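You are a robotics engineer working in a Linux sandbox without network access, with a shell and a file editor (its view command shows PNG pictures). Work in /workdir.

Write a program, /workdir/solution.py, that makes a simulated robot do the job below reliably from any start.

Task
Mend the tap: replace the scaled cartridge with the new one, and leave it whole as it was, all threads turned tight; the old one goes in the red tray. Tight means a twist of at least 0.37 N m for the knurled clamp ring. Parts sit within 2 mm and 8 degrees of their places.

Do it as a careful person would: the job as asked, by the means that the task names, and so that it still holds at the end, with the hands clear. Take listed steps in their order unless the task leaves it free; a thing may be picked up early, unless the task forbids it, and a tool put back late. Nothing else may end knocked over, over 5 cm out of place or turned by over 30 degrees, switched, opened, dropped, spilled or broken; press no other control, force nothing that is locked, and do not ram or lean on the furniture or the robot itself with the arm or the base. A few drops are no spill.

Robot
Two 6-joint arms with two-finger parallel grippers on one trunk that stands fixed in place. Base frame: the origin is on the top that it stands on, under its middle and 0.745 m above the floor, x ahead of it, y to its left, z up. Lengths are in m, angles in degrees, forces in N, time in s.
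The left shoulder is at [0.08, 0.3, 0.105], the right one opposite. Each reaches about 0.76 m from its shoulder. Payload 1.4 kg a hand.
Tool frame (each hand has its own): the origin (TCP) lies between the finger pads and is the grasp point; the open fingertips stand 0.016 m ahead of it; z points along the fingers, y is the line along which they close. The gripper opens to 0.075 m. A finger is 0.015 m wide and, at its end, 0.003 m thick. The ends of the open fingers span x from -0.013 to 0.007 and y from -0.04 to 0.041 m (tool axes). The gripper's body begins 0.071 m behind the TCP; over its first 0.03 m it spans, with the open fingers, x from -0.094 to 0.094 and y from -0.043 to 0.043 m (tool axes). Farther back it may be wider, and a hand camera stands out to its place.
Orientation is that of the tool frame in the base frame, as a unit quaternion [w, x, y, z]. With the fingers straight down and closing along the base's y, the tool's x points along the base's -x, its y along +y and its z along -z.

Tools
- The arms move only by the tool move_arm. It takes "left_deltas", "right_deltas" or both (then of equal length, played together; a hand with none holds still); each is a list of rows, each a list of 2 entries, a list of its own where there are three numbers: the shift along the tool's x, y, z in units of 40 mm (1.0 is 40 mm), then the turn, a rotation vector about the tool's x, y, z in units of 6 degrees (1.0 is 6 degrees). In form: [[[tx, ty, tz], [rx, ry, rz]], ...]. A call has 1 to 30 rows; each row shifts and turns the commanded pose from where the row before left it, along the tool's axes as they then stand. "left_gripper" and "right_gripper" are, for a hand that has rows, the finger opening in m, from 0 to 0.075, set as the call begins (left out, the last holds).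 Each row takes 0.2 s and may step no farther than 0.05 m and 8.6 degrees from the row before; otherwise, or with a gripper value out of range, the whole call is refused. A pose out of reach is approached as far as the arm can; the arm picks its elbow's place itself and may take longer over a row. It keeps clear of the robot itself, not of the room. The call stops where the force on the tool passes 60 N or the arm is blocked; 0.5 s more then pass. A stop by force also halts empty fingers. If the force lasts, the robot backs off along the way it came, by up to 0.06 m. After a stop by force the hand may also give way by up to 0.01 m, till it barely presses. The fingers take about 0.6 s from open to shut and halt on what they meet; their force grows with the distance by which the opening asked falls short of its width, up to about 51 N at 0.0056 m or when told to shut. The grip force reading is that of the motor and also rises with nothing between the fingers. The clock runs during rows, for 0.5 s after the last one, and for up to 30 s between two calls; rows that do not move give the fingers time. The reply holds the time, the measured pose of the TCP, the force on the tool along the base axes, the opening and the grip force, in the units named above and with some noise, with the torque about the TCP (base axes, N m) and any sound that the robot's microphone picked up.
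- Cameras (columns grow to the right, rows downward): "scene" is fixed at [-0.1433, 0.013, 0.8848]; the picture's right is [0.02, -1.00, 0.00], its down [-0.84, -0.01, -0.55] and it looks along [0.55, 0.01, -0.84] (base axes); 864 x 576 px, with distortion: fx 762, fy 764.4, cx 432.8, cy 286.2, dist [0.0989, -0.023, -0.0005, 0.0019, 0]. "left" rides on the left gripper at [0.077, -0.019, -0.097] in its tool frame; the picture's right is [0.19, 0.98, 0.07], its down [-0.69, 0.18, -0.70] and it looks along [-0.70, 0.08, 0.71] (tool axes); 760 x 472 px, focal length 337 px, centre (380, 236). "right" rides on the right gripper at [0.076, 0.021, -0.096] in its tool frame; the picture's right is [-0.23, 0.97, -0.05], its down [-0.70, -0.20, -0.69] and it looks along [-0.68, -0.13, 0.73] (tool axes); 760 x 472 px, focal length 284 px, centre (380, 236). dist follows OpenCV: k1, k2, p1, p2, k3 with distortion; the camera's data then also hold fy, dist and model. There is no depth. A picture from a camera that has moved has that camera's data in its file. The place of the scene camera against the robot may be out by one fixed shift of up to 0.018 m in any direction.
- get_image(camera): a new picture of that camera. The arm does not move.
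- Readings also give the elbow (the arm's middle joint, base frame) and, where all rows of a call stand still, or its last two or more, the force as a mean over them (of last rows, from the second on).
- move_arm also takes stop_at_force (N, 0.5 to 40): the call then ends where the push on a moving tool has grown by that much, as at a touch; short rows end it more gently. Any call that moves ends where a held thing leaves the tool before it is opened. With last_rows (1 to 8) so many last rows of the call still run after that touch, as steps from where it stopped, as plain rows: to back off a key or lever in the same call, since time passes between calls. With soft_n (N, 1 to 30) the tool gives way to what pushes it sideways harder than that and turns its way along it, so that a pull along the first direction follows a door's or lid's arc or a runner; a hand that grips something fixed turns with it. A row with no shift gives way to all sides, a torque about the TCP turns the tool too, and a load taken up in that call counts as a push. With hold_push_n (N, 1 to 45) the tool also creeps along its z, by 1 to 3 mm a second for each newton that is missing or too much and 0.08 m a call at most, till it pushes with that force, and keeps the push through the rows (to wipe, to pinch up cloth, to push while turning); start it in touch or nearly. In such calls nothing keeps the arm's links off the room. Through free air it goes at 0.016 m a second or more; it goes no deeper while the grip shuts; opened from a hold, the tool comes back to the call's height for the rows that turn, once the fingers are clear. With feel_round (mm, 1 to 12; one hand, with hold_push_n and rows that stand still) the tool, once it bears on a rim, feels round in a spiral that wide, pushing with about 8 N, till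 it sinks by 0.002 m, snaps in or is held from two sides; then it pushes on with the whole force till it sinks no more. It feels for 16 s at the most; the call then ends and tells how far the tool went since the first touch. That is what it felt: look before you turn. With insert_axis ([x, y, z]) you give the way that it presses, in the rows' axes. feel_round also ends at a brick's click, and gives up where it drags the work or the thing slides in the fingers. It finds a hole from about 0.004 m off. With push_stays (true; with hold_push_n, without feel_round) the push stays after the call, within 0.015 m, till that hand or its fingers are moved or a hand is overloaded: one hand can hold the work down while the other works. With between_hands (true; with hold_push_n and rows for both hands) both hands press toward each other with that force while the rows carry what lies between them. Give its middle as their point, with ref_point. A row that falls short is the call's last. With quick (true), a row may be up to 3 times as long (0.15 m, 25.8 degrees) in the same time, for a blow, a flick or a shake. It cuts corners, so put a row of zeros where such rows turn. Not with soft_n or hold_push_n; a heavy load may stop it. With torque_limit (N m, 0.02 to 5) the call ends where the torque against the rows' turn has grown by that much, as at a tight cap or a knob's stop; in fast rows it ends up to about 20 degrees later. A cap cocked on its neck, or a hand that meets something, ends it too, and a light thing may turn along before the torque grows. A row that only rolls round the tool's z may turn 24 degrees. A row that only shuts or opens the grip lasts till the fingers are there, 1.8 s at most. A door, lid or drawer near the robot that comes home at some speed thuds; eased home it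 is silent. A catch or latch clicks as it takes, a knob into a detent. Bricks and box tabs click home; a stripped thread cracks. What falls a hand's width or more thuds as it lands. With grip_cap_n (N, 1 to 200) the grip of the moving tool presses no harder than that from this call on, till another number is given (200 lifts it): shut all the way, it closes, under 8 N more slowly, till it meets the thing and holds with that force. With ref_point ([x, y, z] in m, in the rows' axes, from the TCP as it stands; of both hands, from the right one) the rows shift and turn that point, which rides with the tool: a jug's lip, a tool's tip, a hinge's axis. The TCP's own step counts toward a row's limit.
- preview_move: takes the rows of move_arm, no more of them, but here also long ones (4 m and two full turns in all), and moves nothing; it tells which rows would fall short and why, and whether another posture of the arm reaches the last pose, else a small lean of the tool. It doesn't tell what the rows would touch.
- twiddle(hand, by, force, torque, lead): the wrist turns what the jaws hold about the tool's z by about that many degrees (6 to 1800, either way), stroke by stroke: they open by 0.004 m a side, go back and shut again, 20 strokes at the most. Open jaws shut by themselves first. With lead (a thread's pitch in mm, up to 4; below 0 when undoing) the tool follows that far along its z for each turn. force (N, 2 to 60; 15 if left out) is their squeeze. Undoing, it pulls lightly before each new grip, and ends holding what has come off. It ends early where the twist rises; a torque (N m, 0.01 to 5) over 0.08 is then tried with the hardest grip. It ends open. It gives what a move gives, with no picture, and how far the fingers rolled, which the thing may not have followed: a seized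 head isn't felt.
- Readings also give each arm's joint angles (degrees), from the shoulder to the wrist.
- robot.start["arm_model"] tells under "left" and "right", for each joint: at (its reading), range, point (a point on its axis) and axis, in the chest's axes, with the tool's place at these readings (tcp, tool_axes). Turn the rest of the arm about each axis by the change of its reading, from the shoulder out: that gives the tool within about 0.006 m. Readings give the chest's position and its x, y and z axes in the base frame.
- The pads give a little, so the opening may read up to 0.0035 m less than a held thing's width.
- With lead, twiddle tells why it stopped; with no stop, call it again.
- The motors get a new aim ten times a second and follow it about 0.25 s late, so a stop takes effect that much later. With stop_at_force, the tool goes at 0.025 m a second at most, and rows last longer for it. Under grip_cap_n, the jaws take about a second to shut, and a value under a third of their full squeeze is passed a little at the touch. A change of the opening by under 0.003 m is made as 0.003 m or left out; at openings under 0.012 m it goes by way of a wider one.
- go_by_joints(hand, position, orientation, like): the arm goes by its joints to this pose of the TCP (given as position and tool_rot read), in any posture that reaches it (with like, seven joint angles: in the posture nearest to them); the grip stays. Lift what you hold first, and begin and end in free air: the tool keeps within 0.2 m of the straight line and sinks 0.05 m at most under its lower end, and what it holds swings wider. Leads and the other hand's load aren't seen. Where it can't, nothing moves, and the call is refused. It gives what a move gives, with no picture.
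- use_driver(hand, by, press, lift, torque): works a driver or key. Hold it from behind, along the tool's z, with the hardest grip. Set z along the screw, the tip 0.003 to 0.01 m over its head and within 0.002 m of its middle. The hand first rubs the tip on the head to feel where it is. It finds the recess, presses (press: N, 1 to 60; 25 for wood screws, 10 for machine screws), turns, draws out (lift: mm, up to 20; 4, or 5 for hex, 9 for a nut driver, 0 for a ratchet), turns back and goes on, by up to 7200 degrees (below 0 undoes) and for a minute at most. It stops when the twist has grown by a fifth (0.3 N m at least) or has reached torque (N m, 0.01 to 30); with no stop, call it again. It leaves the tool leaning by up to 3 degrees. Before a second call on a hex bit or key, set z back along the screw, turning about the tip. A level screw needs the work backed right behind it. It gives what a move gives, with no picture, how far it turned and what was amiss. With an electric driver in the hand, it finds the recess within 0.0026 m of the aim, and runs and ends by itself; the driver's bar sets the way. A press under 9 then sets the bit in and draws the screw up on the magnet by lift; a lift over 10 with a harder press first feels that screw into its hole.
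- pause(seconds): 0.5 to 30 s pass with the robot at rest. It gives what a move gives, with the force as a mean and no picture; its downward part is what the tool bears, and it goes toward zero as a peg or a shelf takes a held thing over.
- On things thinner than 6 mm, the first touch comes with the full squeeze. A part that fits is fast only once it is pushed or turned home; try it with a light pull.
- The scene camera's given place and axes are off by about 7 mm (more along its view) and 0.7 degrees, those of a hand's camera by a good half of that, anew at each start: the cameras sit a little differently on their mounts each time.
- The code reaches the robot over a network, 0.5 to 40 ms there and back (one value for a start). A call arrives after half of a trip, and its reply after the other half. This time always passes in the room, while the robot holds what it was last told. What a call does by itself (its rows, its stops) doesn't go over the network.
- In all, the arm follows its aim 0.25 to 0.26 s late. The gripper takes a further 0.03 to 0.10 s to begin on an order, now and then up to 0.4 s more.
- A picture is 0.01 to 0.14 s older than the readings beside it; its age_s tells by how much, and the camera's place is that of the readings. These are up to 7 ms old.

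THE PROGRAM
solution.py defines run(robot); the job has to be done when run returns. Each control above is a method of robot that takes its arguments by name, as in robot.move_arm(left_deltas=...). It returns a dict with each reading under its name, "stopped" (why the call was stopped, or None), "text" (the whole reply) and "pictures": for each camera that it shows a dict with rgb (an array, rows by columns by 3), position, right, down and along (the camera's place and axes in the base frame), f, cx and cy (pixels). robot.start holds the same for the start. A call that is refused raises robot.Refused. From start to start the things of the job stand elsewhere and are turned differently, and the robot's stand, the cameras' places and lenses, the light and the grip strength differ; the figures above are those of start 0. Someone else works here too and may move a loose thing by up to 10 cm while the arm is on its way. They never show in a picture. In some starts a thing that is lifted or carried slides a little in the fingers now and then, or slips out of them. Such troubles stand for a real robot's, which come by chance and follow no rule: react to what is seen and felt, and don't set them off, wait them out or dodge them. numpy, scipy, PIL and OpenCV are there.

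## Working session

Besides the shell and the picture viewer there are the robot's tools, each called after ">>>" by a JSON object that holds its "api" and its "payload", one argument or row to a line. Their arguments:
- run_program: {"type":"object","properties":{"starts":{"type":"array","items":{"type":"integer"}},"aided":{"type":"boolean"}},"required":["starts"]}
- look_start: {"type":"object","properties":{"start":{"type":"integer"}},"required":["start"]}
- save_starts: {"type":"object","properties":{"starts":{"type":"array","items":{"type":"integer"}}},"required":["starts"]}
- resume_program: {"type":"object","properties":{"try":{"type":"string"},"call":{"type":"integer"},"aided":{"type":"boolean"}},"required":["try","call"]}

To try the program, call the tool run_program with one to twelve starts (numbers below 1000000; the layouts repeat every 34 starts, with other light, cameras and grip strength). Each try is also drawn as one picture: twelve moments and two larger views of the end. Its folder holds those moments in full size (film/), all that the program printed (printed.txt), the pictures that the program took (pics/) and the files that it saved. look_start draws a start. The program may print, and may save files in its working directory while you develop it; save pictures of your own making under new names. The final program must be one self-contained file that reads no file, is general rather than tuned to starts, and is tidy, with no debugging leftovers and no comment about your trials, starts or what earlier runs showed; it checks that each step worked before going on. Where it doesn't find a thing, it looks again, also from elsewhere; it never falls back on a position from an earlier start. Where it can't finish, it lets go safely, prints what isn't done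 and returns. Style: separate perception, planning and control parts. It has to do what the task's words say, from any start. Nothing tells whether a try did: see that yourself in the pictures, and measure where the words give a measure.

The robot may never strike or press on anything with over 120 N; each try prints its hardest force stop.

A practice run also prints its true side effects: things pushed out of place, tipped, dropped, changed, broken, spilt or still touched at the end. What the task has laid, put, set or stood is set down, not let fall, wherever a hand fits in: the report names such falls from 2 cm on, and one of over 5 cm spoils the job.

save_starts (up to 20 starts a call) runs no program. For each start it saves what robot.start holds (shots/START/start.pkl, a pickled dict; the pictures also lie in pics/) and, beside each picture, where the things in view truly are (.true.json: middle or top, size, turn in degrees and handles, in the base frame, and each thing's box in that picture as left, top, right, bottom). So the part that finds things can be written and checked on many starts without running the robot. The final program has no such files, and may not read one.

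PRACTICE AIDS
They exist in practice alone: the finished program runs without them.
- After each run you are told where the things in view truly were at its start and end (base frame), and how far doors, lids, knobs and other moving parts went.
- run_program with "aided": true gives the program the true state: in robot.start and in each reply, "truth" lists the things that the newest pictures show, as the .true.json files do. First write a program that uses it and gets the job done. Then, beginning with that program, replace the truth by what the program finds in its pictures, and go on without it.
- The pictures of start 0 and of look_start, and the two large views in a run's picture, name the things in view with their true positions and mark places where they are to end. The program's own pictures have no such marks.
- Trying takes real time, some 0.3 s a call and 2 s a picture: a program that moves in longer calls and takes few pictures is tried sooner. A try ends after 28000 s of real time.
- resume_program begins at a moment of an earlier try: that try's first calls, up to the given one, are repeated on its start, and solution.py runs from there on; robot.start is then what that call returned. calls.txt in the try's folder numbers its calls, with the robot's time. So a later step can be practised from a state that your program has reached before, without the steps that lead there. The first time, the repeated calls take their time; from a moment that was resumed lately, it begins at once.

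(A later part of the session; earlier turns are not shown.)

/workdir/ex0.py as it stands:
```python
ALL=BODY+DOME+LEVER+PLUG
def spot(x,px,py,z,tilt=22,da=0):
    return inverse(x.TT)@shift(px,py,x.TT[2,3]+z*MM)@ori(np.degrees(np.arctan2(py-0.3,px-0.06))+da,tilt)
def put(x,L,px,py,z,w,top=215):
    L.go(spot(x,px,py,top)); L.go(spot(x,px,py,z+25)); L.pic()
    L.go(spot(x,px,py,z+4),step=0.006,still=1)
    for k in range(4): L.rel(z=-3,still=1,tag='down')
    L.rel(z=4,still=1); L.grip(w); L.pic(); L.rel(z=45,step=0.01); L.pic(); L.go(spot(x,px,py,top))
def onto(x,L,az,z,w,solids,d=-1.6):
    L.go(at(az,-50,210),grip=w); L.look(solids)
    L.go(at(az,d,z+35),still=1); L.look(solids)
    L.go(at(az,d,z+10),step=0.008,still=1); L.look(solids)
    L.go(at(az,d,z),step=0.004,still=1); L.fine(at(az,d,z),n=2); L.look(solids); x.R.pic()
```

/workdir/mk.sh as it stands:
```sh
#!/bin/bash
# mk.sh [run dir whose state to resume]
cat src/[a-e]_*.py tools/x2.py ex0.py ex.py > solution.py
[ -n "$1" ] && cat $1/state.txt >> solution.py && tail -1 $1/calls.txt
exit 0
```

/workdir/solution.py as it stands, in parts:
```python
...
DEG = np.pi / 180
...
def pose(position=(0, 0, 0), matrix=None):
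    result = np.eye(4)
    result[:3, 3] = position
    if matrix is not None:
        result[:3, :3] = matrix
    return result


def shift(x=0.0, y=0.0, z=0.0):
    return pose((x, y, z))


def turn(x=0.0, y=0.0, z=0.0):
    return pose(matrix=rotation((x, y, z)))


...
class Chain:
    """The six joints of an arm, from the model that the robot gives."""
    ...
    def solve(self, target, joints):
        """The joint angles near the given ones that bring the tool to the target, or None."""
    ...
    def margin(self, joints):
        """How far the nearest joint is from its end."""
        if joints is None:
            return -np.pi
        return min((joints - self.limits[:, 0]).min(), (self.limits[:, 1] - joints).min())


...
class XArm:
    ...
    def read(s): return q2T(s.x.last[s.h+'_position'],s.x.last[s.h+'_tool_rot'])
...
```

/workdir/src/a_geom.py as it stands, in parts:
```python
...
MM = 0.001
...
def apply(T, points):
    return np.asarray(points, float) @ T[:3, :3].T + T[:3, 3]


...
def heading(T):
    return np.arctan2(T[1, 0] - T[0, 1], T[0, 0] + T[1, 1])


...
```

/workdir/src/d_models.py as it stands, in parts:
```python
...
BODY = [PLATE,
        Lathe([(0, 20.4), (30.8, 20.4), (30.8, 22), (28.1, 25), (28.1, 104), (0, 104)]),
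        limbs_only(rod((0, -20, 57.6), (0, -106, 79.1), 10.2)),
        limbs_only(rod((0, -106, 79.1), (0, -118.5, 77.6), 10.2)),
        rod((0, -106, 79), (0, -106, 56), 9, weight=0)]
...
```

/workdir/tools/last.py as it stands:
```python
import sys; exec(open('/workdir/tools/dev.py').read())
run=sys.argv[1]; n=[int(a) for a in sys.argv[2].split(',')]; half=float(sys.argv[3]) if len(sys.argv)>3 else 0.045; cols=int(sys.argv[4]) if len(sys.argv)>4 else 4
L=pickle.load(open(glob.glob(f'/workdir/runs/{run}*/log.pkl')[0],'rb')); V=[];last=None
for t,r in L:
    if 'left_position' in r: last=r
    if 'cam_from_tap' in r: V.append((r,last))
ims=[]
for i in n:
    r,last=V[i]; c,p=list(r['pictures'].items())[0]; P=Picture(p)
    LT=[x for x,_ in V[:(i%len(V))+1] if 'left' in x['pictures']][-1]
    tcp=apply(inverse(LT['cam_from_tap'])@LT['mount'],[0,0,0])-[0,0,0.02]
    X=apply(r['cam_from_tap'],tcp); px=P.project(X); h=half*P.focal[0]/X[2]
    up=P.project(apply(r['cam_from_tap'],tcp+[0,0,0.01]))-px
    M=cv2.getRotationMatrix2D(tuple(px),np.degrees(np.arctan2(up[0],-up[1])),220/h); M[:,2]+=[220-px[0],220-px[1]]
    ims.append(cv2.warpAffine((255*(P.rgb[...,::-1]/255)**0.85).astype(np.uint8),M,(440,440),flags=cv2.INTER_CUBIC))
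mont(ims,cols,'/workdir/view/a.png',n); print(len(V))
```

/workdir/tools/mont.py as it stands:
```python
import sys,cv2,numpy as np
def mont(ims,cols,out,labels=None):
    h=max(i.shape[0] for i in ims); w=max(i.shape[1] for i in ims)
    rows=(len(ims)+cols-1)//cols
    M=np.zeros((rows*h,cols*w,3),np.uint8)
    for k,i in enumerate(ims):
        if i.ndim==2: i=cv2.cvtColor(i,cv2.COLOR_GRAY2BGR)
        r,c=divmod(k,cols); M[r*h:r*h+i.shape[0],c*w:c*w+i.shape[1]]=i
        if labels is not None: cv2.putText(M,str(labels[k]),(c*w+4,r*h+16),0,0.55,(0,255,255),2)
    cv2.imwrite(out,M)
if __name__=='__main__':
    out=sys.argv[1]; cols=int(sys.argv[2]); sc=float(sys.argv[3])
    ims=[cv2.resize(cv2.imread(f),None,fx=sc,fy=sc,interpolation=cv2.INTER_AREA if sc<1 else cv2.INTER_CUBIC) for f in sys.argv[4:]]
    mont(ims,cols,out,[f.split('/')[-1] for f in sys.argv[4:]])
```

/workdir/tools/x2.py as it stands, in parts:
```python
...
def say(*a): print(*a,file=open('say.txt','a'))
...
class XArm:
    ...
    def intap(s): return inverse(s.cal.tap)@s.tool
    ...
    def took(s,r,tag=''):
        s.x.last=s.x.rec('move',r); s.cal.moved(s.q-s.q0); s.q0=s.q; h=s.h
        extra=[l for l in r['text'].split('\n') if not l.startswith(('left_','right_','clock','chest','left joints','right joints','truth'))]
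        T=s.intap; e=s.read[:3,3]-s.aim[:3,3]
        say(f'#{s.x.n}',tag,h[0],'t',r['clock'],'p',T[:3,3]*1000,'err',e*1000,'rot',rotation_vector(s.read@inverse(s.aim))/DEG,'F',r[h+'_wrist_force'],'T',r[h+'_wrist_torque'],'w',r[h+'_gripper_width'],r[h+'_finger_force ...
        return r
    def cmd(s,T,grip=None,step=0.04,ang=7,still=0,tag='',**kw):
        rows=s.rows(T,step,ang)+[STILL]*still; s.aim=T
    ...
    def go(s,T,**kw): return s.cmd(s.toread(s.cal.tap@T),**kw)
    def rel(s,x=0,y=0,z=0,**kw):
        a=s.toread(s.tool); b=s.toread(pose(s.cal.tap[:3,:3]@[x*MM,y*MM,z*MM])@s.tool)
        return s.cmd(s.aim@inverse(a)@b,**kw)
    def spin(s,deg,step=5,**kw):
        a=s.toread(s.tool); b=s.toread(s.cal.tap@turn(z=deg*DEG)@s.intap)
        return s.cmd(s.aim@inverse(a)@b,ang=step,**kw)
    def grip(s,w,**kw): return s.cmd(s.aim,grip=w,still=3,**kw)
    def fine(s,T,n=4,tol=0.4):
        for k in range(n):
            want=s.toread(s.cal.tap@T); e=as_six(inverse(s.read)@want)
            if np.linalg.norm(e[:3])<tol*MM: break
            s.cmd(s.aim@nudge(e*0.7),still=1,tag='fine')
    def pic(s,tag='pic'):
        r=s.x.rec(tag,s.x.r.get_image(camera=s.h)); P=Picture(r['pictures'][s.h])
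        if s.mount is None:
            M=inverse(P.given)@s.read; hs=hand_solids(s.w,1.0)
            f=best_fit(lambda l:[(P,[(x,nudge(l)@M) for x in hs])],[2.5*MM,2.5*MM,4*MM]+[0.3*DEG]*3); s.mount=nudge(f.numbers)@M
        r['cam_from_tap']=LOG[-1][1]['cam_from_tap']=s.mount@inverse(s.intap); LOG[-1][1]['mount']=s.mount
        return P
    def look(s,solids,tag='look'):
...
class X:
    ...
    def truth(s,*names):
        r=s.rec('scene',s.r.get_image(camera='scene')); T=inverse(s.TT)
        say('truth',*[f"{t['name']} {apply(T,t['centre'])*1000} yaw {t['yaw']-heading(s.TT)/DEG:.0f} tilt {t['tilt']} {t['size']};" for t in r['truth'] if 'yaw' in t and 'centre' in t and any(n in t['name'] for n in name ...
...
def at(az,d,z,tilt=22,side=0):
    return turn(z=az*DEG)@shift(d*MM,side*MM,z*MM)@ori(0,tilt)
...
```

View /workdir/view/a.png

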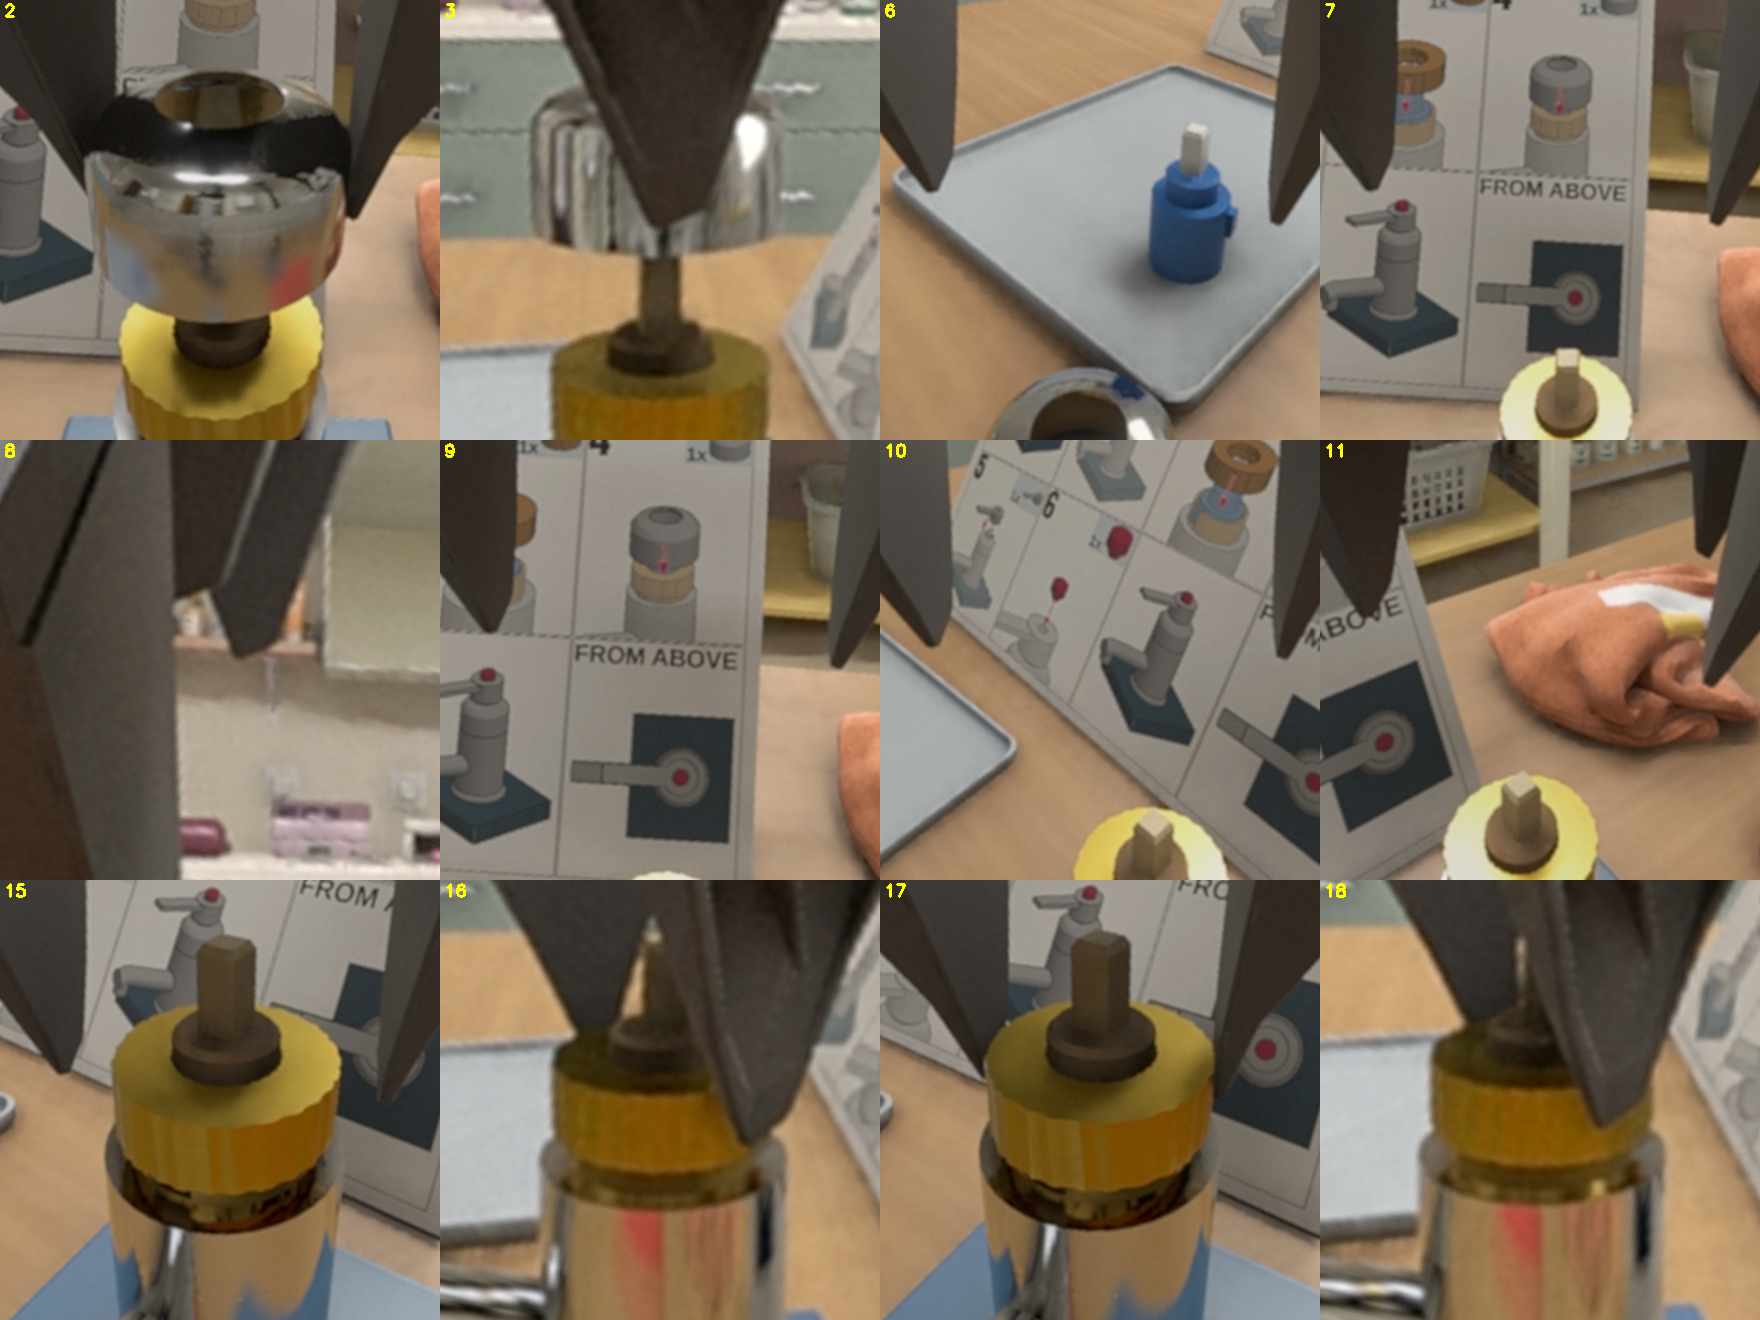

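```bash
cd /workdir
cat > /tmp/k.py <<'E'
exec(open('/workdir/tools/dev.py').read())
S=pickle.load(open('/workdir/shots/0/start.pkl','rb'))
c=Chain(S,'left'); print(c.limits/DEG, c.points, c.axes, c.home/DEG)
DOWN=pose(matrix=np.diag([-1.,1,-1]))
def ori(az,tilt): return turn(z=az*DEG)@turn(y=-tilt*DEG)@DOWN
q0=np.array(S['left_joint angles'])[c.used]*DEG
for r in (0.22,0.3,0.39):
  for tilt in (0,5,10,15,22,30):
    out=[]
    for z in (0.125,0.16):
      ok=[]
      for sgn in (-1,1):
        q=c.solve(shift(0.06+r,0.3,z)@ori(0,tilt),q0); last=None
        for a in range(0,180,5):
            q=c.solve(shift(0.06+r,0.3,z)@ori(sgn*a,tilt),q)
            if c.margin(q)<3*DEG: break
            last=sgn*a
        ok.append(last)
      out.append(ok)
    print(r,tilt,out)
E
python3 /tmp/k.py; grep -h "out of reach" runs/009_start0/say.txt | head -2 | cut -c150-; ls -la --time-style=full-iso runs/009_start0 | head -20; ls -la --time-style=full-iso solution.py
```

```text
[[-148.  173.]
 [ -88.  118.]
 [   2.  175.]
 [ -88.   88.]
 [   2.  178.]
 [-118.  118.]] [[0.06 0.3  0.06]
 [0.08 0.3  0.1 ]
 [0.19 0.3  0.34]
 [0.44 0.3  0.34]
 [0.48 0.3  0.27]
 [0.44 0.3  0.24]] [[ 0.    0.   -1.  ]
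 [ 0.01  1.    0.  ]
 [ 0.01  1.    0.  ]
 [ 0.01  1.    0.  ]
 [ 1.   -0.01 -0.01]
 [ 0.01  0.    1.  ]] [ 0.45 25.12 78.43 77.15 89.74  0.41]
0.22 0 [[-125, 125], [-110, 110]]
0.22 5 [[-120, 120], [-95, 95]]
0.22 10 [[-115, 115], [-90, 90]]
0.22 15 [[-110, 110], [-85, 85]]
0.22 22 [[-105, 105], [-80, 80]]
0.22 30 [[-95, 95], [-75, 75]]
0.3 0 [[-120, 120], [None, None]]
0.3 5 [[-120, 120], [-100, 100]]
0.3 10 [[-115, 115], [-90, 90]]
0.3 15 [[-110, 110], [-85, 85]]
0.3 22 [[-105, 105], [-85, 85]]
0.3 30 [[-95, 95], [-80, 80]]
0.39 0 [[None, None], [None, None]]
0.39 5 [[-115, 115], [None, None]]
0.39 10 [[-100, 100], [-45, 45]]
0.39 15 [[-95, 95], [-65, 65]]
0.39 22 [[-90, 90], [-70, 70]]
0.39 30 [[-85, 85], [-75, 75]]
t of reach, approached as far as the arm can: row 5 (row 5: the arm would meet the robot's body; short by 0.034 m and 0.0 degrees)
f reach, approached as far as the arm can: row 1 (row 1: the arm would meet the robot's body; short by 0.004 m and 0.0 degrees)
total 38680
drwxr-xr-x  4 agent agent     4096 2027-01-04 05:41:10.204894918 +0000 .
drwxr-xr-x 14 agent agent     4096 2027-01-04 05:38:30.028889064 +0000 ..
-rw-r--r--  1 agent agent     3853 1970-01-01 00:00:00.000000000 +0000 calls.txt
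drwxr-xr-x  2 agent agent     4096 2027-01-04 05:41:10.192894918 +0000 film
-rw-r--r--  1 agent agent  1764115 1970-01-01 00:00:00.000000000 +0000 film.png
-rw-r--r--  1 agent agent 37742744 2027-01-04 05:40:37.236893713 +0000 log.pkl
drwxr-xr-x  2 agent agent     4096 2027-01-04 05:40:37.200195733 +0000 pics
-rw-r--r--  1 agent agent        0 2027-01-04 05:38:30.475827866 +0000 printed.txt
-rw-r--r--  1 agent agent     7494 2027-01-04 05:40:35.972893667 +0000 say.txt
-rw-r--r--  1 agent agent    50419 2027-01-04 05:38:30.035840093 +0000 solution.py
-rw-r--r--  1 agent agent    14356 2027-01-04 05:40:37.241172031 +0000 state.txt
-rw-r--r-- 1 agent agent 50419 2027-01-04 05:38:05.072713661 +0000 solution.py
```

```bash
cd /workdir && python3 - <<'E'
s=open('tools/x2.py').read()
s=s.replace("*extra)\n        return r","*extra)\n        if any('out of reach' in l for l in extra) or r['stopped']: s.aim=s.read; say('resync')\n        return r")
s=s.replace("""say('truth',*[f"{t['name']} {apply(T,t['centre'])*1000} yaw {t['yaw']-heading(s.TT)/DEG:.0f} tilt {t['tilt']} {t['size']};\"""","""say('truth',*[f"{t['name']} {apply(T,t['centre'])*1000} yaw {t['yaw']-heading(s.TT)/DEG:.0f} tilt {t['tilt']};\"""")
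open('tools/x2.py','w').write(s)
E
cat > ex.py <<'E'
def steps(x,L,R):
    az=x.az(L)
    L.grip(0.062); L.aim=L.read
    L.go(at(az,-1.6,135),still=1); L.look(BODY)
    z=128
    for k in range(8):
        L.go(at(az,-1.6,z),ang=8); L.go(at(az-50,-1.6,z),ang=8,still=1)
        if k<2: L.look(BODY); L.fine(at(az-50,-1.6,z),n=1)
        L.grip(0.0); L.spin(100,step=8,tag='spin'); L.grip(0.062); x.truth('basin','clamp'); z+=0.4
    L.pic(); R.pic()
E
./mk.sh runs/009_start0
```

```text
191 153.0 s get_image
```

>>> {"api": "resume_program", "payload": {
  "try": "009_start0",
  "call": 191,
  "aided": true
}}

```text
start 0: the program ran to its end; ended at 243 s after 57 calls; force stops 0; side effects: none; picture: runs/010_start0/film.png
truly, at the start (base frame, m): spare basin mixer middle [0.307, 0.074, 0.055], turned -125.0 degrees; new cartridge middle [0.359, 0.284, 0.033], turned -17.0 degrees; dome cover middle [0.333, 0.056, 0.115], turned -125.0 degrees; mixer lever middle [0.306, 0.075, 0.152], turned -125.0 degrees; lever plug middle [0.333, 0.056, 0.162], turned -125.0 degrees; red tray top [0.148, -0.054, -0.001], turned -131.0 degrees; grey spares tray middle [0.431, 0.299, 0.001], turned -123.0 degrees; orange t-shirt middle [0.337, -0.19, 0.017], its own corners (two of the hem, then the upper outer ends) [[0.39, -0.205, -0.002], [0.33, -0.192, -0.004], [0.352, -0.121, -0.004], [0.296, -0.306, -0.004]], the middle of its top edge [0.279, -0.187, -0.003], 22% lying open; mixer leaflet middle [0.59, 0.073, 0.127], turned -128.0 degrees; red tray middle [0.148, -0.054, 0.009], turned -131.0 degrees
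truly, at the end (base frame, m): spare basin mixer middle [0.308, 0.075, 0.055], turned -125.0 degrees; new cartridge middle [0.359, 0.284, 0.033], turned -17.0 degrees; knurled clamp ring middle [0.335, 0.057, 0.117], turned -74.0 degrees; dome cover middle [0.249, 0.306, 0.011], turned -82.0 degrees; mixer lever middle [0.232, 0.39, 0.012], turned -57.0 degrees; lever plug middle [0.27, 0.186, 0.003], turned -112.0 degrees; scaled cartridge middle [0.333, 0.058, 0.115], turned -125.0 degrees; red tray top [0.148, -0.054, -0.001], turned -131.0 degrees; red tray middle [0.148, -0.054, 0.009], turned -131.0 degrees; orange t-shirt middle [0.337, -0.19, 0.017], its own corners (two of the hem, then the upper outer ends) [[0.39, -0.205, -0.002], [0.33, -0.192, -0.004], [0.352, -0.121, -0.004], [0.296, -0.306, -0.004]], the middle of its top edge [0.279, -0.187, -0.003], 22% lying open; mixer leaflet middle [0.59, 0.073, 0.127], turned -128.0 degrees; grey spares tray middle [0.431, 0.299, 0.001], turned -123.0 degrees
```

```bash
cd /workdir; grep -E "spin|truth|look|resync" runs/010_start0/say.txt | cut -c1-250; python3 tools/last.py 010 0,1,2,3,4 0.05 3
```

```text
#194 look left sup 0.68 n 234 change [-1.5 -0.   0.7  0.1  0.   0.5] p [ -0.    6.2 133.2]
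#197 look left sup 0.63 n 251 change [-0.9  0.1 -1.2 -0.3  0.7  0.3] p [ -1.2   3.8 130. ]
#200 spin l t 166.9 p [  0.5  -1.4 128.5] err [ 2.5 -3.6  1.3] rot [-0.9 -0.7  0.5] F [-1.6, 1.9, -0.5] T [0.37, 0.12, -0.1] w 0.0489 50.8
truth spare basin mixer [ -0.1 -33.   60. ] yaw 0 tilt 0; knurled clamp ring [ -0.8  -0.6 120. ] yaw 84 tilt 0;
#205 look left sup 0.64 n 239 change [-1.   0.6 -1.2 -0.3  0.5  0.3] p [ -1.1   6.2 130.6]
#208 spin l t 178.4 p [  0.8  -0.9 129.7] err [ 3.7 -4.9  2.8] rot [-1.  -1.5  0.3] F [0.4, -1.7, 1.2] T [0.6, 0.04, -0.06] w 0.049 51.3
truth spare basin mixer [ -0.7 -32.2  60. ] yaw 0 tilt 0; knurled clamp ring [ -0.8  -0.6 120. ] yaw 182 tilt 0;
#214 spin l t 188.7 p [ -1.4   0.6 129.5] err [ 0.2 -3.   0.9] rot [-0.7 -0.1 -0.1] F [-2.2, 0.0, 0.8] T [0.7, 0.19, -0.05] w 0.0493 51.0
truth spare basin mixer [ -0.7 -32.2  60. ] yaw 0 tilt 0; knurled clamp ring [ -0.8  -0.6 120. ] yaw 279 tilt 0;
#220 spin l t 199.1 p [ -2.    1.6 130.4] err [ 0.3 -2.4  1.2] rot [-1.  -0.3  0.2] F [-0.9, -0.8, -0.1] T [0.39, 0.14, -0.11] w 0.0488 50.9
truth spare basin mixer [ -0.7 -32.2  60. ] yaw 0 tilt 0; knurled clamp ring [ -0.8  -0.6 121. ] yaw 18 tilt 0;
#226 spin l t 209.7 p [ -2.1   1.2 130.3] err [ 0.9 -3.   1. ] rot [-0.5 -0.5 -0.4] F [-3.2, 1.9, -0.2] T [0.38, -0.09, -0.13] w 0.049 50.9
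truth spare basin mixer [ -1.2 -31.4  60. ] yaw 0 tilt 0; knurled clamp ring [ -1.4   0.2 121. ] yaw 116 tilt 0;
#232 spin l t 220.1 p [ -1.8   1.4 130.5] err [ 2.3 -3.3  1.3] rot [-0.9 -1.   0.2] F [-1.4, 0.0, 2.2] T [0.54, 0.18, -0.07] w 0.0492 50.9
truth spare basin mixer [ -1.2 -31.4  60. ] yaw 0 tilt 0; knurled clamp ring [ -1.4   0.2 122. ] yaw 213 tilt 0;
#238 spin l t 230.7 p [ -1.8   1.7 131.8] err [ 1.9 -2.8  1.2] rot [-0.5 -0.8  0.6] F [-2.7, 1.5, 0.3] T [0.35, -0.02, -0.06] w 0.0488 50.7
truth spare basin mixer [ -1.2 -31.4  60. ] yaw 0 tilt 0; knurled clamp ring [ -1.4   0.2 122. ] yaw -48 tilt 0;
#244 spin l t 241.1 p [ -1.7   2.  131.4] err [ 1.8 -4.1  1.5] rot [-1.8 -0.4  1.1] F [0.1, -1.8, 2.8] T [0.01, 0.04, -0.04] w 0.049 50.4
truth spare basin mixer [ -1.2 -31.4  60. ] yaw 0 tilt 0; knurled clamp ring [ -2.    1.1 122. ] yaw 51 tilt 0;
5
```

View /workdir/view/a.png

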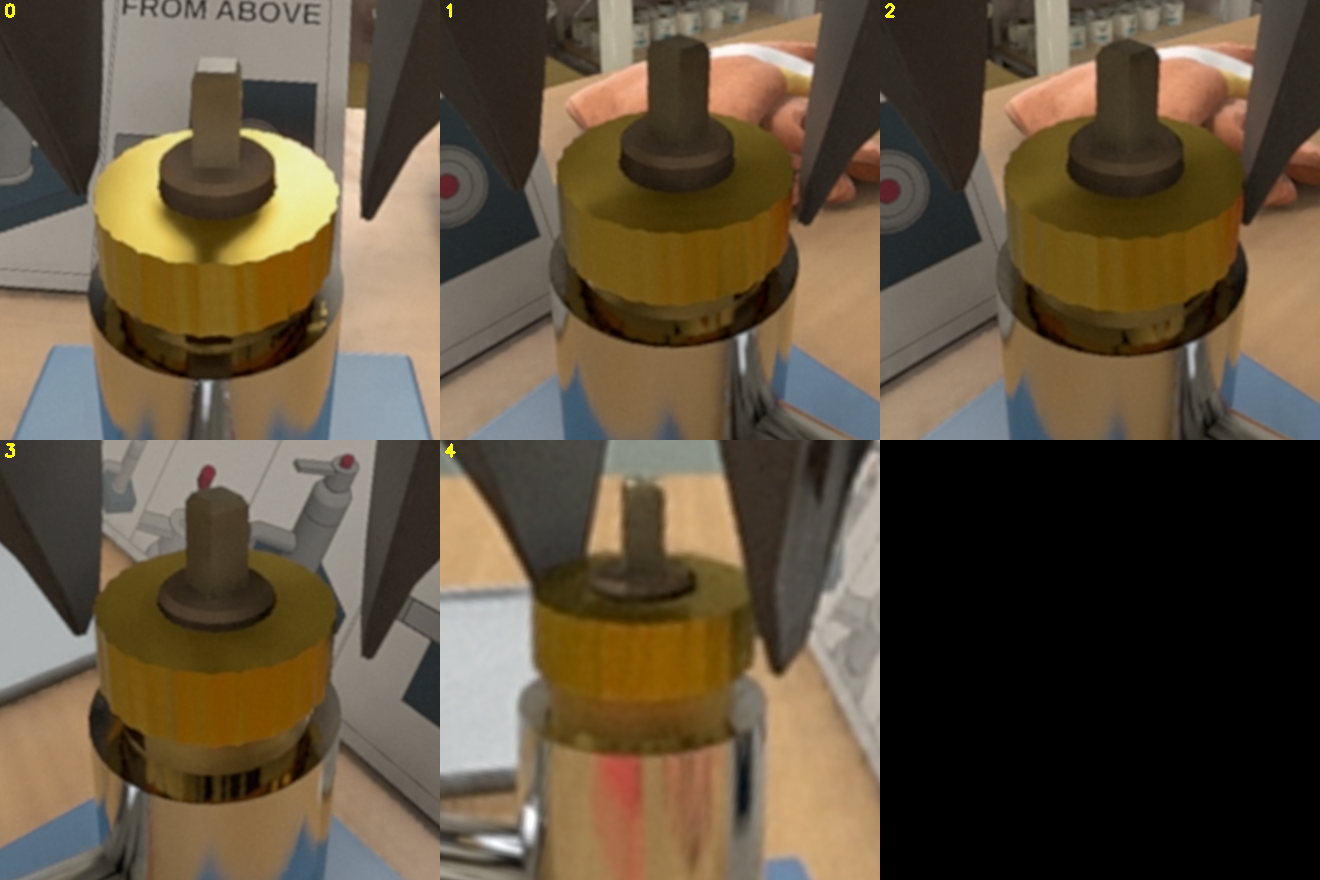

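```bash
cd /workdir
cat > ex.py <<'E'
def steps(x,L,R):
    az=x.az(L)
    L.cal.covariance[12:14,12:14]+=np.eye(2)*(2*MM)**2
    L.look(BODY); L.rel(z=15,still=2); L.aim=L.read
    z=131.5
    for k in range(10):
        L.go(at(az,-1.6,z),ang=8); L.go(at(az-50,-1.6,z),ang=8,still=1)
        if k<1: L.look(BODY); L.fine(at(az-50,-1.6,z),n=2)
        L.grip(0.0); L.spin(100,step=8,tag='spin'); z0=L.intap[2,3]; L.rel(z=7,still=1,tag='lift')
        x.truth('basin','clamp')
        if L.intap[2,3]-z0>3*MM: break
        L.rel(z=-7); L.grip(0.062);  z+=0.4
    L.pic(); R.pic()
E
./mk.sh runs/010_start0
```

```text
248 242.8 s get_image
```

>>> {"api": "resume_program", "payload": {
  "try": "010_start0",
  "call": 248,
  "aided": true
}}

```text
start 0: the program ran to its end; ended at 268 s after 21 calls; force stops 0; side effects: mt knurled ring is still touched; picture: runs/011_start0/film.png
truly, at the start (base frame, m): spare basin mixer middle [0.307, 0.074, 0.055], turned -125.0 degrees; new cartridge middle [0.359, 0.284, 0.033], turned -17.0 degrees; dome cover middle [0.333, 0.056, 0.115], turned -125.0 degrees; mixer lever middle [0.306, 0.075, 0.152], turned -125.0 degrees; lever plug middle [0.333, 0.056, 0.162], turned -125.0 degrees; red tray top [0.148, -0.054, -0.001], turned -131.0 degrees; grey spares tray middle [0.431, 0.299, 0.001], turned -123.0 degrees; orange t-shirt middle [0.337, -0.19, 0.017], its own corners (two of the hem, then the upper outer ends) [[0.39, -0.205, -0.002], [0.33, -0.192, -0.004], [0.352, -0.121, -0.004], [0.296, -0.306, -0.004]], the middle of its top edge [0.279, -0.187, -0.003], 22% lying open; mixer leaflet middle [0.59, 0.073, 0.127], turned -128.0 degrees; red tray middle [0.148, -0.054, 0.009], turned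 -131.0 degrees
truly, at the end (base frame, m): spare basin mixer middle [0.308, 0.075, 0.055], turned -125.0 degrees; new cartridge middle [0.359, 0.284, 0.033], turned -17.0 degrees; knurled clamp ring middle [0.335, 0.057, 0.121], turned 125.0 degrees; dome cover middle [0.249, 0.306, 0.011], turned -82.0 degrees; mixer lever middle [0.232, 0.39, 0.012], turned -57.0 degrees; lever plug middle [0.27, 0.186, 0.003], turned -112.0 degrees; scaled cartridge middle [0.333, 0.058, 0.115], turned -125.0 degrees; red tray top [0.148, -0.054, -0.001], turned -131.0 degrees; red tray middle [0.148, -0.054, 0.009], turned -131.0 degrees; orange t-shirt middle [0.337, -0.19, 0.017], its own corners (two of the hem, then the upper outer ends) [[0.39, -0.205, -0.002], [0.33, -0.192, -0.004], [0.352, -0.121, -0.004], [0.296, -0.306, -0.004]], the middle of its top edge [0.279, -0.187, -0.003], 22% lying open; mixer leaflet middle [0.59, 0.073, 0.127], turned -128.0 degrees; grey spares tray middle [0.431, 0.299, 0.001], turned -123.0 degrees
```

```bash
cd /workdir; grep -E "spin|truth|look|resync|lift|heard" runs/011_start0/say.txt | cut -c1-250; python3 tools/last.py 011 0,1,2,3 0.05 4
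```

```text
#249 look left sup 0.54 n 248 change [-0.2  0.1 -0.9  0.2  0.3 -0.4] p [ -2.6   2.7 132.3]
#253 look left sup 0.61 n 271 change [-1.  -1.1 -0.6 -0.2  0.5  0.4] p [ -1.2  -1.1 133.4]
#257 spin l t 255.2 p [  1.9  -0.3 132.3] err [ 0.2 -0.7  2.8] rot [-0.5 -0.  -0.6] F [-2.2, 2.8, 0.0] T [0.0, -0.06, -0.09] w 0.049 50.8
#258 lift l t 256.2 p [  1.6  -0.8 135.1] err [ 0.  -0.2 -1.5] rot [ 0.   0.3 -0.4] F [-1.4, 1.3, -2.6] T [-0.03, -0.01, -0.08] w 0.049 50.8
truth spare basin mixer [ -1.2 -31.4  60. ] yaw 0 tilt 0; knurled clamp ring [ -2.    1.1 125. ] yaw 150 tilt 2;
#265 spin l t 267.4 p [  2.1  -0.9 133. ] err [ 1.5 -0.8  1.3] rot [-0.7 -0.5 -0.6] F [0.1, 0.3, 1.2] T [0.04, 0.07, -0.08] w 0.049 51.1
#266 lift l t 268.3 p [  2.   -1.3 136.6] err [ 1.3 -0.5 -2.3] rot [-0.3 -0.1 -0.4] F [-1.4, 1.3, -2.6] T [-0.02, 0.03, -0.01] w 0.049 51.2
truth spare basin mixer [ -1.2 -31.4  60. ] yaw 0 tilt 0; knurled clamp ring [ -2.    1.1 126. ] yaw 250 tilt 2;
4
```

View /workdir/view/a.png

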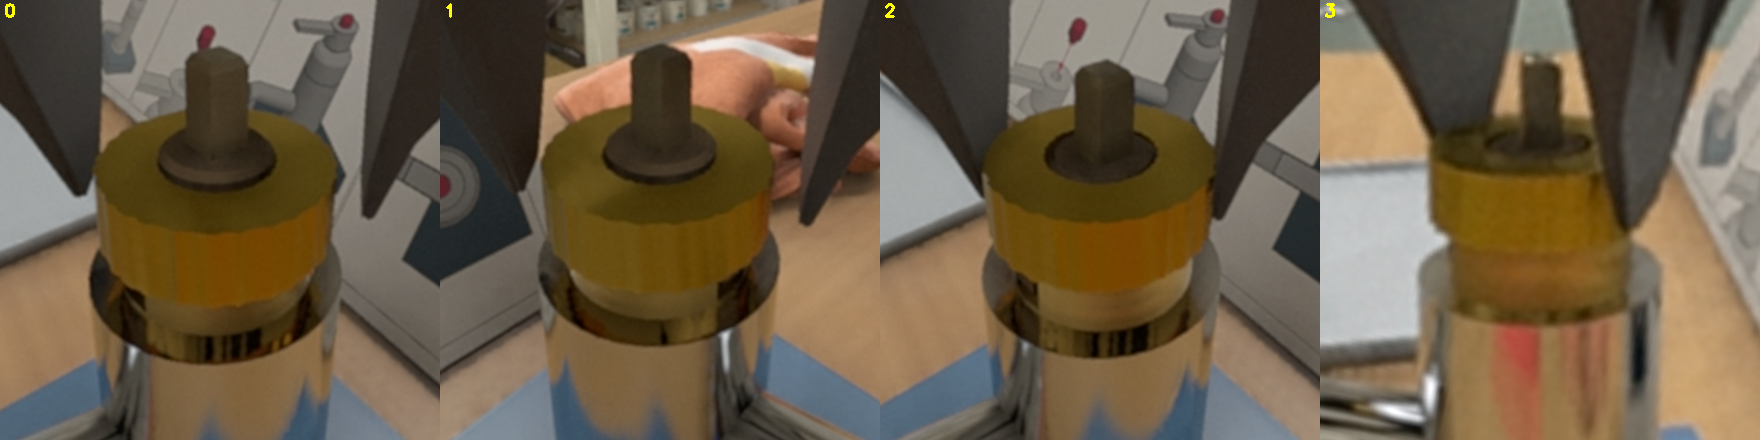

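```bash
cd /workdir
cat > ex.py <<'E'
def steps(x,L,R):
    az=x.az(L)
    L.rel(z=12,step=0.004,still=1); L.pic(); R.pic(); L.rel(z=25,step=0.008); L.pic(); R.pic(); L.rel(z=30); put(x,L,0.33,0.175,136.6-118,0.07,top=190); x.truth('clamp')
    for a,d,z,t in ((az,-30,180,22),(az+50,0,165,15),(az-50,0,165,15)):
        L.go(at(a,d,z,t),grip=0.06,still=1); L.look(BODY)
    R.pic()
    onto(x,L,90,152,0.04,BODY); L.grip(0.0); L.pic(); R.pic()
    for k in range(8): L.rel(z=4,still=1,tag='pull')
    L.pic(); R.pic(); x.truth('scaled','basin'); L.rel(z=25,step=0.008,still=1); L.pic(); R.pic()
E
./mk.sh runs/011_start0
```

```text
269 268.4 s get_image
```

>>> {"api": "resume_program", "payload": {
  "try": "011_start0",
  "call": 269,
  "aided": true
}}

```text
start 0: the program ran to its end; ended at 316 s after 57 calls; force stops 0; side effects: mt worn is still touched; picture: runs/012_start0/film.png
truly, at the start (base frame, m): spare basin mixer middle [0.307, 0.074, 0.055], turned -125.0 degrees; new cartridge middle [0.359, 0.284, 0.033], turned -17.0 degrees; dome cover middle [0.333, 0.056, 0.115], turned -125.0 degrees; mixer lever middle [0.306, 0.075, 0.152], turned -125.0 degrees; lever plug middle [0.333, 0.056, 0.162], turned -125.0 degrees; red tray top [0.148, -0.054, -0.001], turned -131.0 degrees; grey spares tray middle [0.431, 0.299, 0.001], turned -123.0 degrees; orange t-shirt middle [0.337, -0.19, 0.017], its own corners (two of the hem, then the upper outer ends) [[0.39, -0.205, -0.002], [0.33, -0.192, -0.004], [0.352, -0.121, -0.004], [0.296, -0.306, -0.004]], the middle of its top edge [0.279, -0.187, -0.003], 22% lying open; mixer leaflet middle [0.59, 0.073, 0.127], turned -128.0 degrees; red tray middle [0.148, -0.054, 0.009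], turned -131.0 degrees
truly, at the end (base frame, m): spare basin mixer middle [0.294, 0.086, 0.055], turned -124.0 degrees; new cartridge middle [0.359, 0.284, 0.033], turned -17.0 degrees; knurled clamp ring middle [0.339, 0.173, 0.003], turned 92.0 degrees; dome cover middle [0.249, 0.306, 0.011], turned -82.0 degrees; mixer lever middle [0.232, 0.39, 0.012], turned -57.0 degrees; lever plug middle [0.27, 0.186, 0.003], turned -112.0 degrees; scaled cartridge middle [0.321, 0.068, 0.131], turned -124.0 degrees; red tray top [0.148, -0.054, -0.001], turned -131.0 degrees; red tray middle [0.148, -0.054, 0.009], turned -131.0 degrees; orange t-shirt middle [0.337, -0.19, 0.017], its own corners (two of the hem, then the upper outer ends) [[0.39, -0.205, -0.002], [0.33, -0.192, -0.004], [0.352, -0.121, -0.004], [0.296, -0.306, -0.004]], the middle of its top edge [0.279, -0.187, -0.003], 22% lying open; mixer leaflet middle [0.59, 0.073, 0.127], turned -128.0 degrees; grey spares tray middle [0.431, 0.299, 0.001], turned -123.0 degrees
```

```bash
cd /workdir; cat runs/012_start0/say.txt | cut -c1-200; python3 tools/last.py 012 2,3,6,7,8,9,10,15,16,17,19,20 0.06 4
```

```text
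#270  l t 270.0 p [  1.5  -2.7 148.2] err [ 0.4  0.8 -2.8] rot [-0.1  0.2 -0.4] F [-1.0, 0.9, -2.3] T [-0.03, 0.01, -0.04] w 0.049 51.0
#273  l t 271.5 p [  1.6  -2.4 174.2] err [ 0.8  0.6 -1.8] rot [ 0.   0.2 -0.3] F [-2.3, 2.8, -4.4] T [-0.07, -0.02, -0.03] w 0.049 51.0
#276  l t 272.3 p [  0.9  -2.6 203.8] err [ 1.2  1.3 -2.2] rot [ 0.1  0.1 -0.1] F [-3.7, 4.6, -4.6] T [-0.05, -0.03, 0.08] w 0.049 50.8
#277  l t 273.9 p [-95. -71. 189.] err [-0.4 -0.3 -1.4] rot [0.6 0.4 0.2] F [2.6, -2.0, 3.1] T [0.01, 0.02, 0.05] w 0.049 50.3
#278  l t 275.2 p [-96.9 -69.9  46. ] err [1.1 0.7 1.8] rot [ 0.4 -0.   0.5] F [-0.7, -0.8, 0.5] T [0.06, 0.09, 0.01] w 0.049 51.5
#280  l t 276.8 p [-97.3 -71.2  23.8] err [0.6 1.8 0.8] rot [0.5 0.1 0.3] F [-0.2, 0.4, 0.1] T [0.0, -0.01, 0.05] w 0.049 50.9
#281 down l t 277.8 p [-97.4 -70.7  20.7] err [1.1 1.7 0.8] rot [0.6 0.  0.4] F [-0.7, -0.3, 1.5] T [0.02, 0.04, 0.05] w 0.049 51.3
#282 down l t 278.8 p [-97.6 -69.2  19.4] err [2.4 1.  2.6] rot [ 0.3 -0.3  0.4] F [0.1, -0.3, 0.3] T [0.03, 0.02, 0.04] w 0.049 50.5
#283 down l t 279.7 p [-97.3 -67.8  19.3] err [3.3 0.  5.6] rot [ 0.2 -0.6  0.4] F [-0.4, -0.2, 0.8] T [0.05, 0.03, 0.07] w 0.049 50.6
#284 down l t 280.6 p [-97.9 -66.3  18.6] err [ 4.9 -0.3  8. ] rot [ 0.  -1.1  0.4] F [-1.4, 1.3, 3.2] T [0.12, 0.1, 0.04] w 0.049 51.0
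#285  l t 281.6 p [-97.8 -66.2  19.1] err [ 4.9 -0.5  4.6] rot [ 0.  -1.1  0.3] F [0.6, -1.1, 1.8] T [0.09, 0.05, 0.01] w 0.049 50.5
#286  l t 283.6 p [-102.9  -67.2   19.7] err [7.1 4.3 5.1] rot [ 0.8 -1.4  0.9] F [1.2, 1.8, 2.5] T [-0.09, 0.1, -0.01] w 0.0698 0.0
#288  l t 285.2 p [-99.3 -70.3  58.1] err [ 1.6  2.6 -1.7] rot [ 0.5 -0.3  0.3] F [-0.8, 0.2, -1.3] T [-0.01, -0.06, -0.05] w 0.0701 0.0
#290  l t 286.6 p [-96.8 -70.3 190.2] err [ 0.7  0.7 -0. ] rot [ 0.1 -0.6  0.1] F [-3.4, 1.1, -3.1] T [-0.02, -0.08, -0.02] w 0.0701 0.0
truth knurled clamp ring [-99.3 -62.2   8. ] yaw 217 tilt 0;
#292  l t 288.0 p [ -5.1 -30.7 180.9] err [-0.1  1.8  0.7] rot [ 0.  -0.3  0.5] F [-1.5, 1.2, -1.1] T [0.0, 0.01, 0.02] w 0.06 0.1
#293 look left sup 0.63 n 285 change [1.  1.1 0.7 0.1 0.1 0.4] p [ -6.3 -31.2 179.9]
#294  l t 290.6 p [ -0.5   1.  166.7] err [0.7 0.5 0.7] rot [-0.1 -0.4 -0.7] F [-0.9, 1.2, -1.4] T [-0.03, 0.0, -0.01] w 0.06 0.1
#295 look left sup 0.56 n 237 change [-0.  -0.4 -1.8  0.6  0.   0.6] p [  0.1   0.9 168.5]
#296  l t 294.6 p [ -3.    1.2 166. ] err [2.3 0.9 1.7] rot [ 0.1 -0.6  0.5] F [2.9, -2.3, 3.0] T [0.04, 0.02, 0.05] w 0.06 0.1
#297 look left sup 0.59 n 256 change [-0.3 -1.  -1.1 -0.1  0.5  0.5] p [ -2.4   0.5 167.1]
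#299  l t 297.4 p [ -1.5 -47.5 209.5] err [ 2.6 -0.1 -0.2] rot [ 0.4 -0.4 -0. ] F [-0.2, 2.3, -2.9] T [-0.04, -0.01, -0.07] w 0.04 0.0
#300 look left sup 0.62 n 284 change [ 0.6 -0.1  1.2  0.3  0.2  0.1] p [ -1.4 -47.5 208.2]
#301  l t 298.7 p [ -0.9  -1.3 188.9] err [0.4 0.5 1.4] rot [ 0.2 -0.3  0.4] F [-1.4, 0.6, -1.0] T [-0.01, 0.01, 0.01] w 0.04 0.0
#302 look left sup 0.55 n 134 change [-0.3 -0.5 -0.9  0.2 -0.1  0.4] p [ -0.4  -1.3 189.8]
#303  l t 300.5 p [ -0.7  -0.4 161.2] err [ 1.5 -0.1 -1.1] rot [ 0.4 -0.2  0. ] F [0.5, -1.5, 2.0] T [0.01, 0.04, 0.07] w 0.04 0.0
#304 look left sup 0.65 n 208 change [ 0.4 -0.2  0.3  0.   0.2  0.2] p [ -0.5  -0.7 160.8]
#305  l t 302.1 p [ -1.   -0.9 151.4] err [ 1.2  0.2 -1. ] rot [ 0.5 -0.2  0.1] F [0.7, -0.3, 0.1] T [0.01, 0.01, -0.03] w 0.04 0.1
#306 fine l t 303.1 p [ -1.   -0.9 151.3] err [ 2.   0.2 -1.9] rot [ 0.7 -0.2 -0. ] F [0.7, 0.3, -0.8] T [0.01, -0.02, 0.02] w 0.04 0.1
#307 fine l t 304.0 p [ -0.5  -1.1 151.9] err [ 2.5  0.2 -1.8] rot [ 0.7 -0.4  0.1] F [0.4, -0.5, 0.1] T [-0.03, 0.01, 0.0] w 0.04 0.2
#308 look left sup 0.66 n 225 change [ 0.2  0.7  0.2 -0.   0.1 -0. ] p [ -1.2  -1.2 151.5]
#310  l t 306.1 p [ -0.7  -1.3 151.7] err [ 2.1 -0.2 -1.6] rot [ 0.4 -0.2  0. ] F [0.5, -0.1, -0.6] T [0.02, -0.02, -0.01] w 0.0083 50.9
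#313 pull l t 307.1 p [ -0.8  -1.2 151.8] err [ 2.2 -0.1 -5.5] rot [ 0.5 -0.1  0. ] F [-1.2, 0.9, -3.1] T [-0.07, -0.08, 0.03] w 0.0083 50.9
#314 pull l t 308.1 p [ -0.8  -0.7 152.1] err [ 2.6 -0.6 -9.3] rot [0.7 0.2 0.1] F [-0.6, 1.2, -6.3] T [-0.07, -0.11, 0.02] w 0.0083 50.5
#315 pull l t 309.0 p [ -0.9  -0.4 152.4] err [  3.   -0.8 -13.1] rot [0.9 0.4 0.1] F [-0.6, 0.3, -7.9] T [-0.14, -0.15, -0.01] w 0.0083 51.1
#316 pull l t 310.0 p [ -0.9   0.  152.8] err [  3.3  -1.2 -16.8] rot [1.4 0.8 0. ] F [0.2, 0.1, -8.9] T [-0.16, -0.15, 0.03] w 0.0083 51.2
#317 pull l t 310.9 p [ -1.   -0.3 153.1] err [  3.2  -1.  -20.6] rot [1.6 1.1 0. ] F [-1.2, -0.2, -11.0] T [-0.13, -0.15, 0.0] w 0.0083 50.9
#318 pull l t 311.9 p [ -1.2  -0.2 153.4] err [  3.5  -1.1 -24.5] rot [ 2.1  1.5 -0. ] F [-1.0, -0.8, -12.4] T [-0.15, -0.21, 0.02] w 0.0083 50.8
#319 pull l t 312.8 p [ -0.8  -2.1 153.7] err [  2.   -0.6 -28.5] rot [2.6 2.2 0.1] F [0.3, 0.6, -12.1] T [-0.2, -0.13, -0.05] w 0.0083 51.0
#320 pull l t 313.8 p [ -1.6  -4.4 154.2] err [  0.7   1.2 -32.5] rot [3.3 3.  0.1] F [-0.2, -0.9, -13.5] T [-0.26, -0.18, -0.01] w 0.0083 51.1
truth spare basin mixer [ -1.4 -36.4  60. ] yaw 1 tilt 0; scaled cartridge [ -1.6  -4.8 120. ] yaw 1 tilt 1;
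#324  l t 315.5 p [ -2.6 -14.9 170.6] err [ -5.9   6.3 -42.4] rot [6. 6. 0.] F [-0.6, 1.1, -16.0] T [-0.18, -0.13, 0.02] w 0.0083 50.6
22
```

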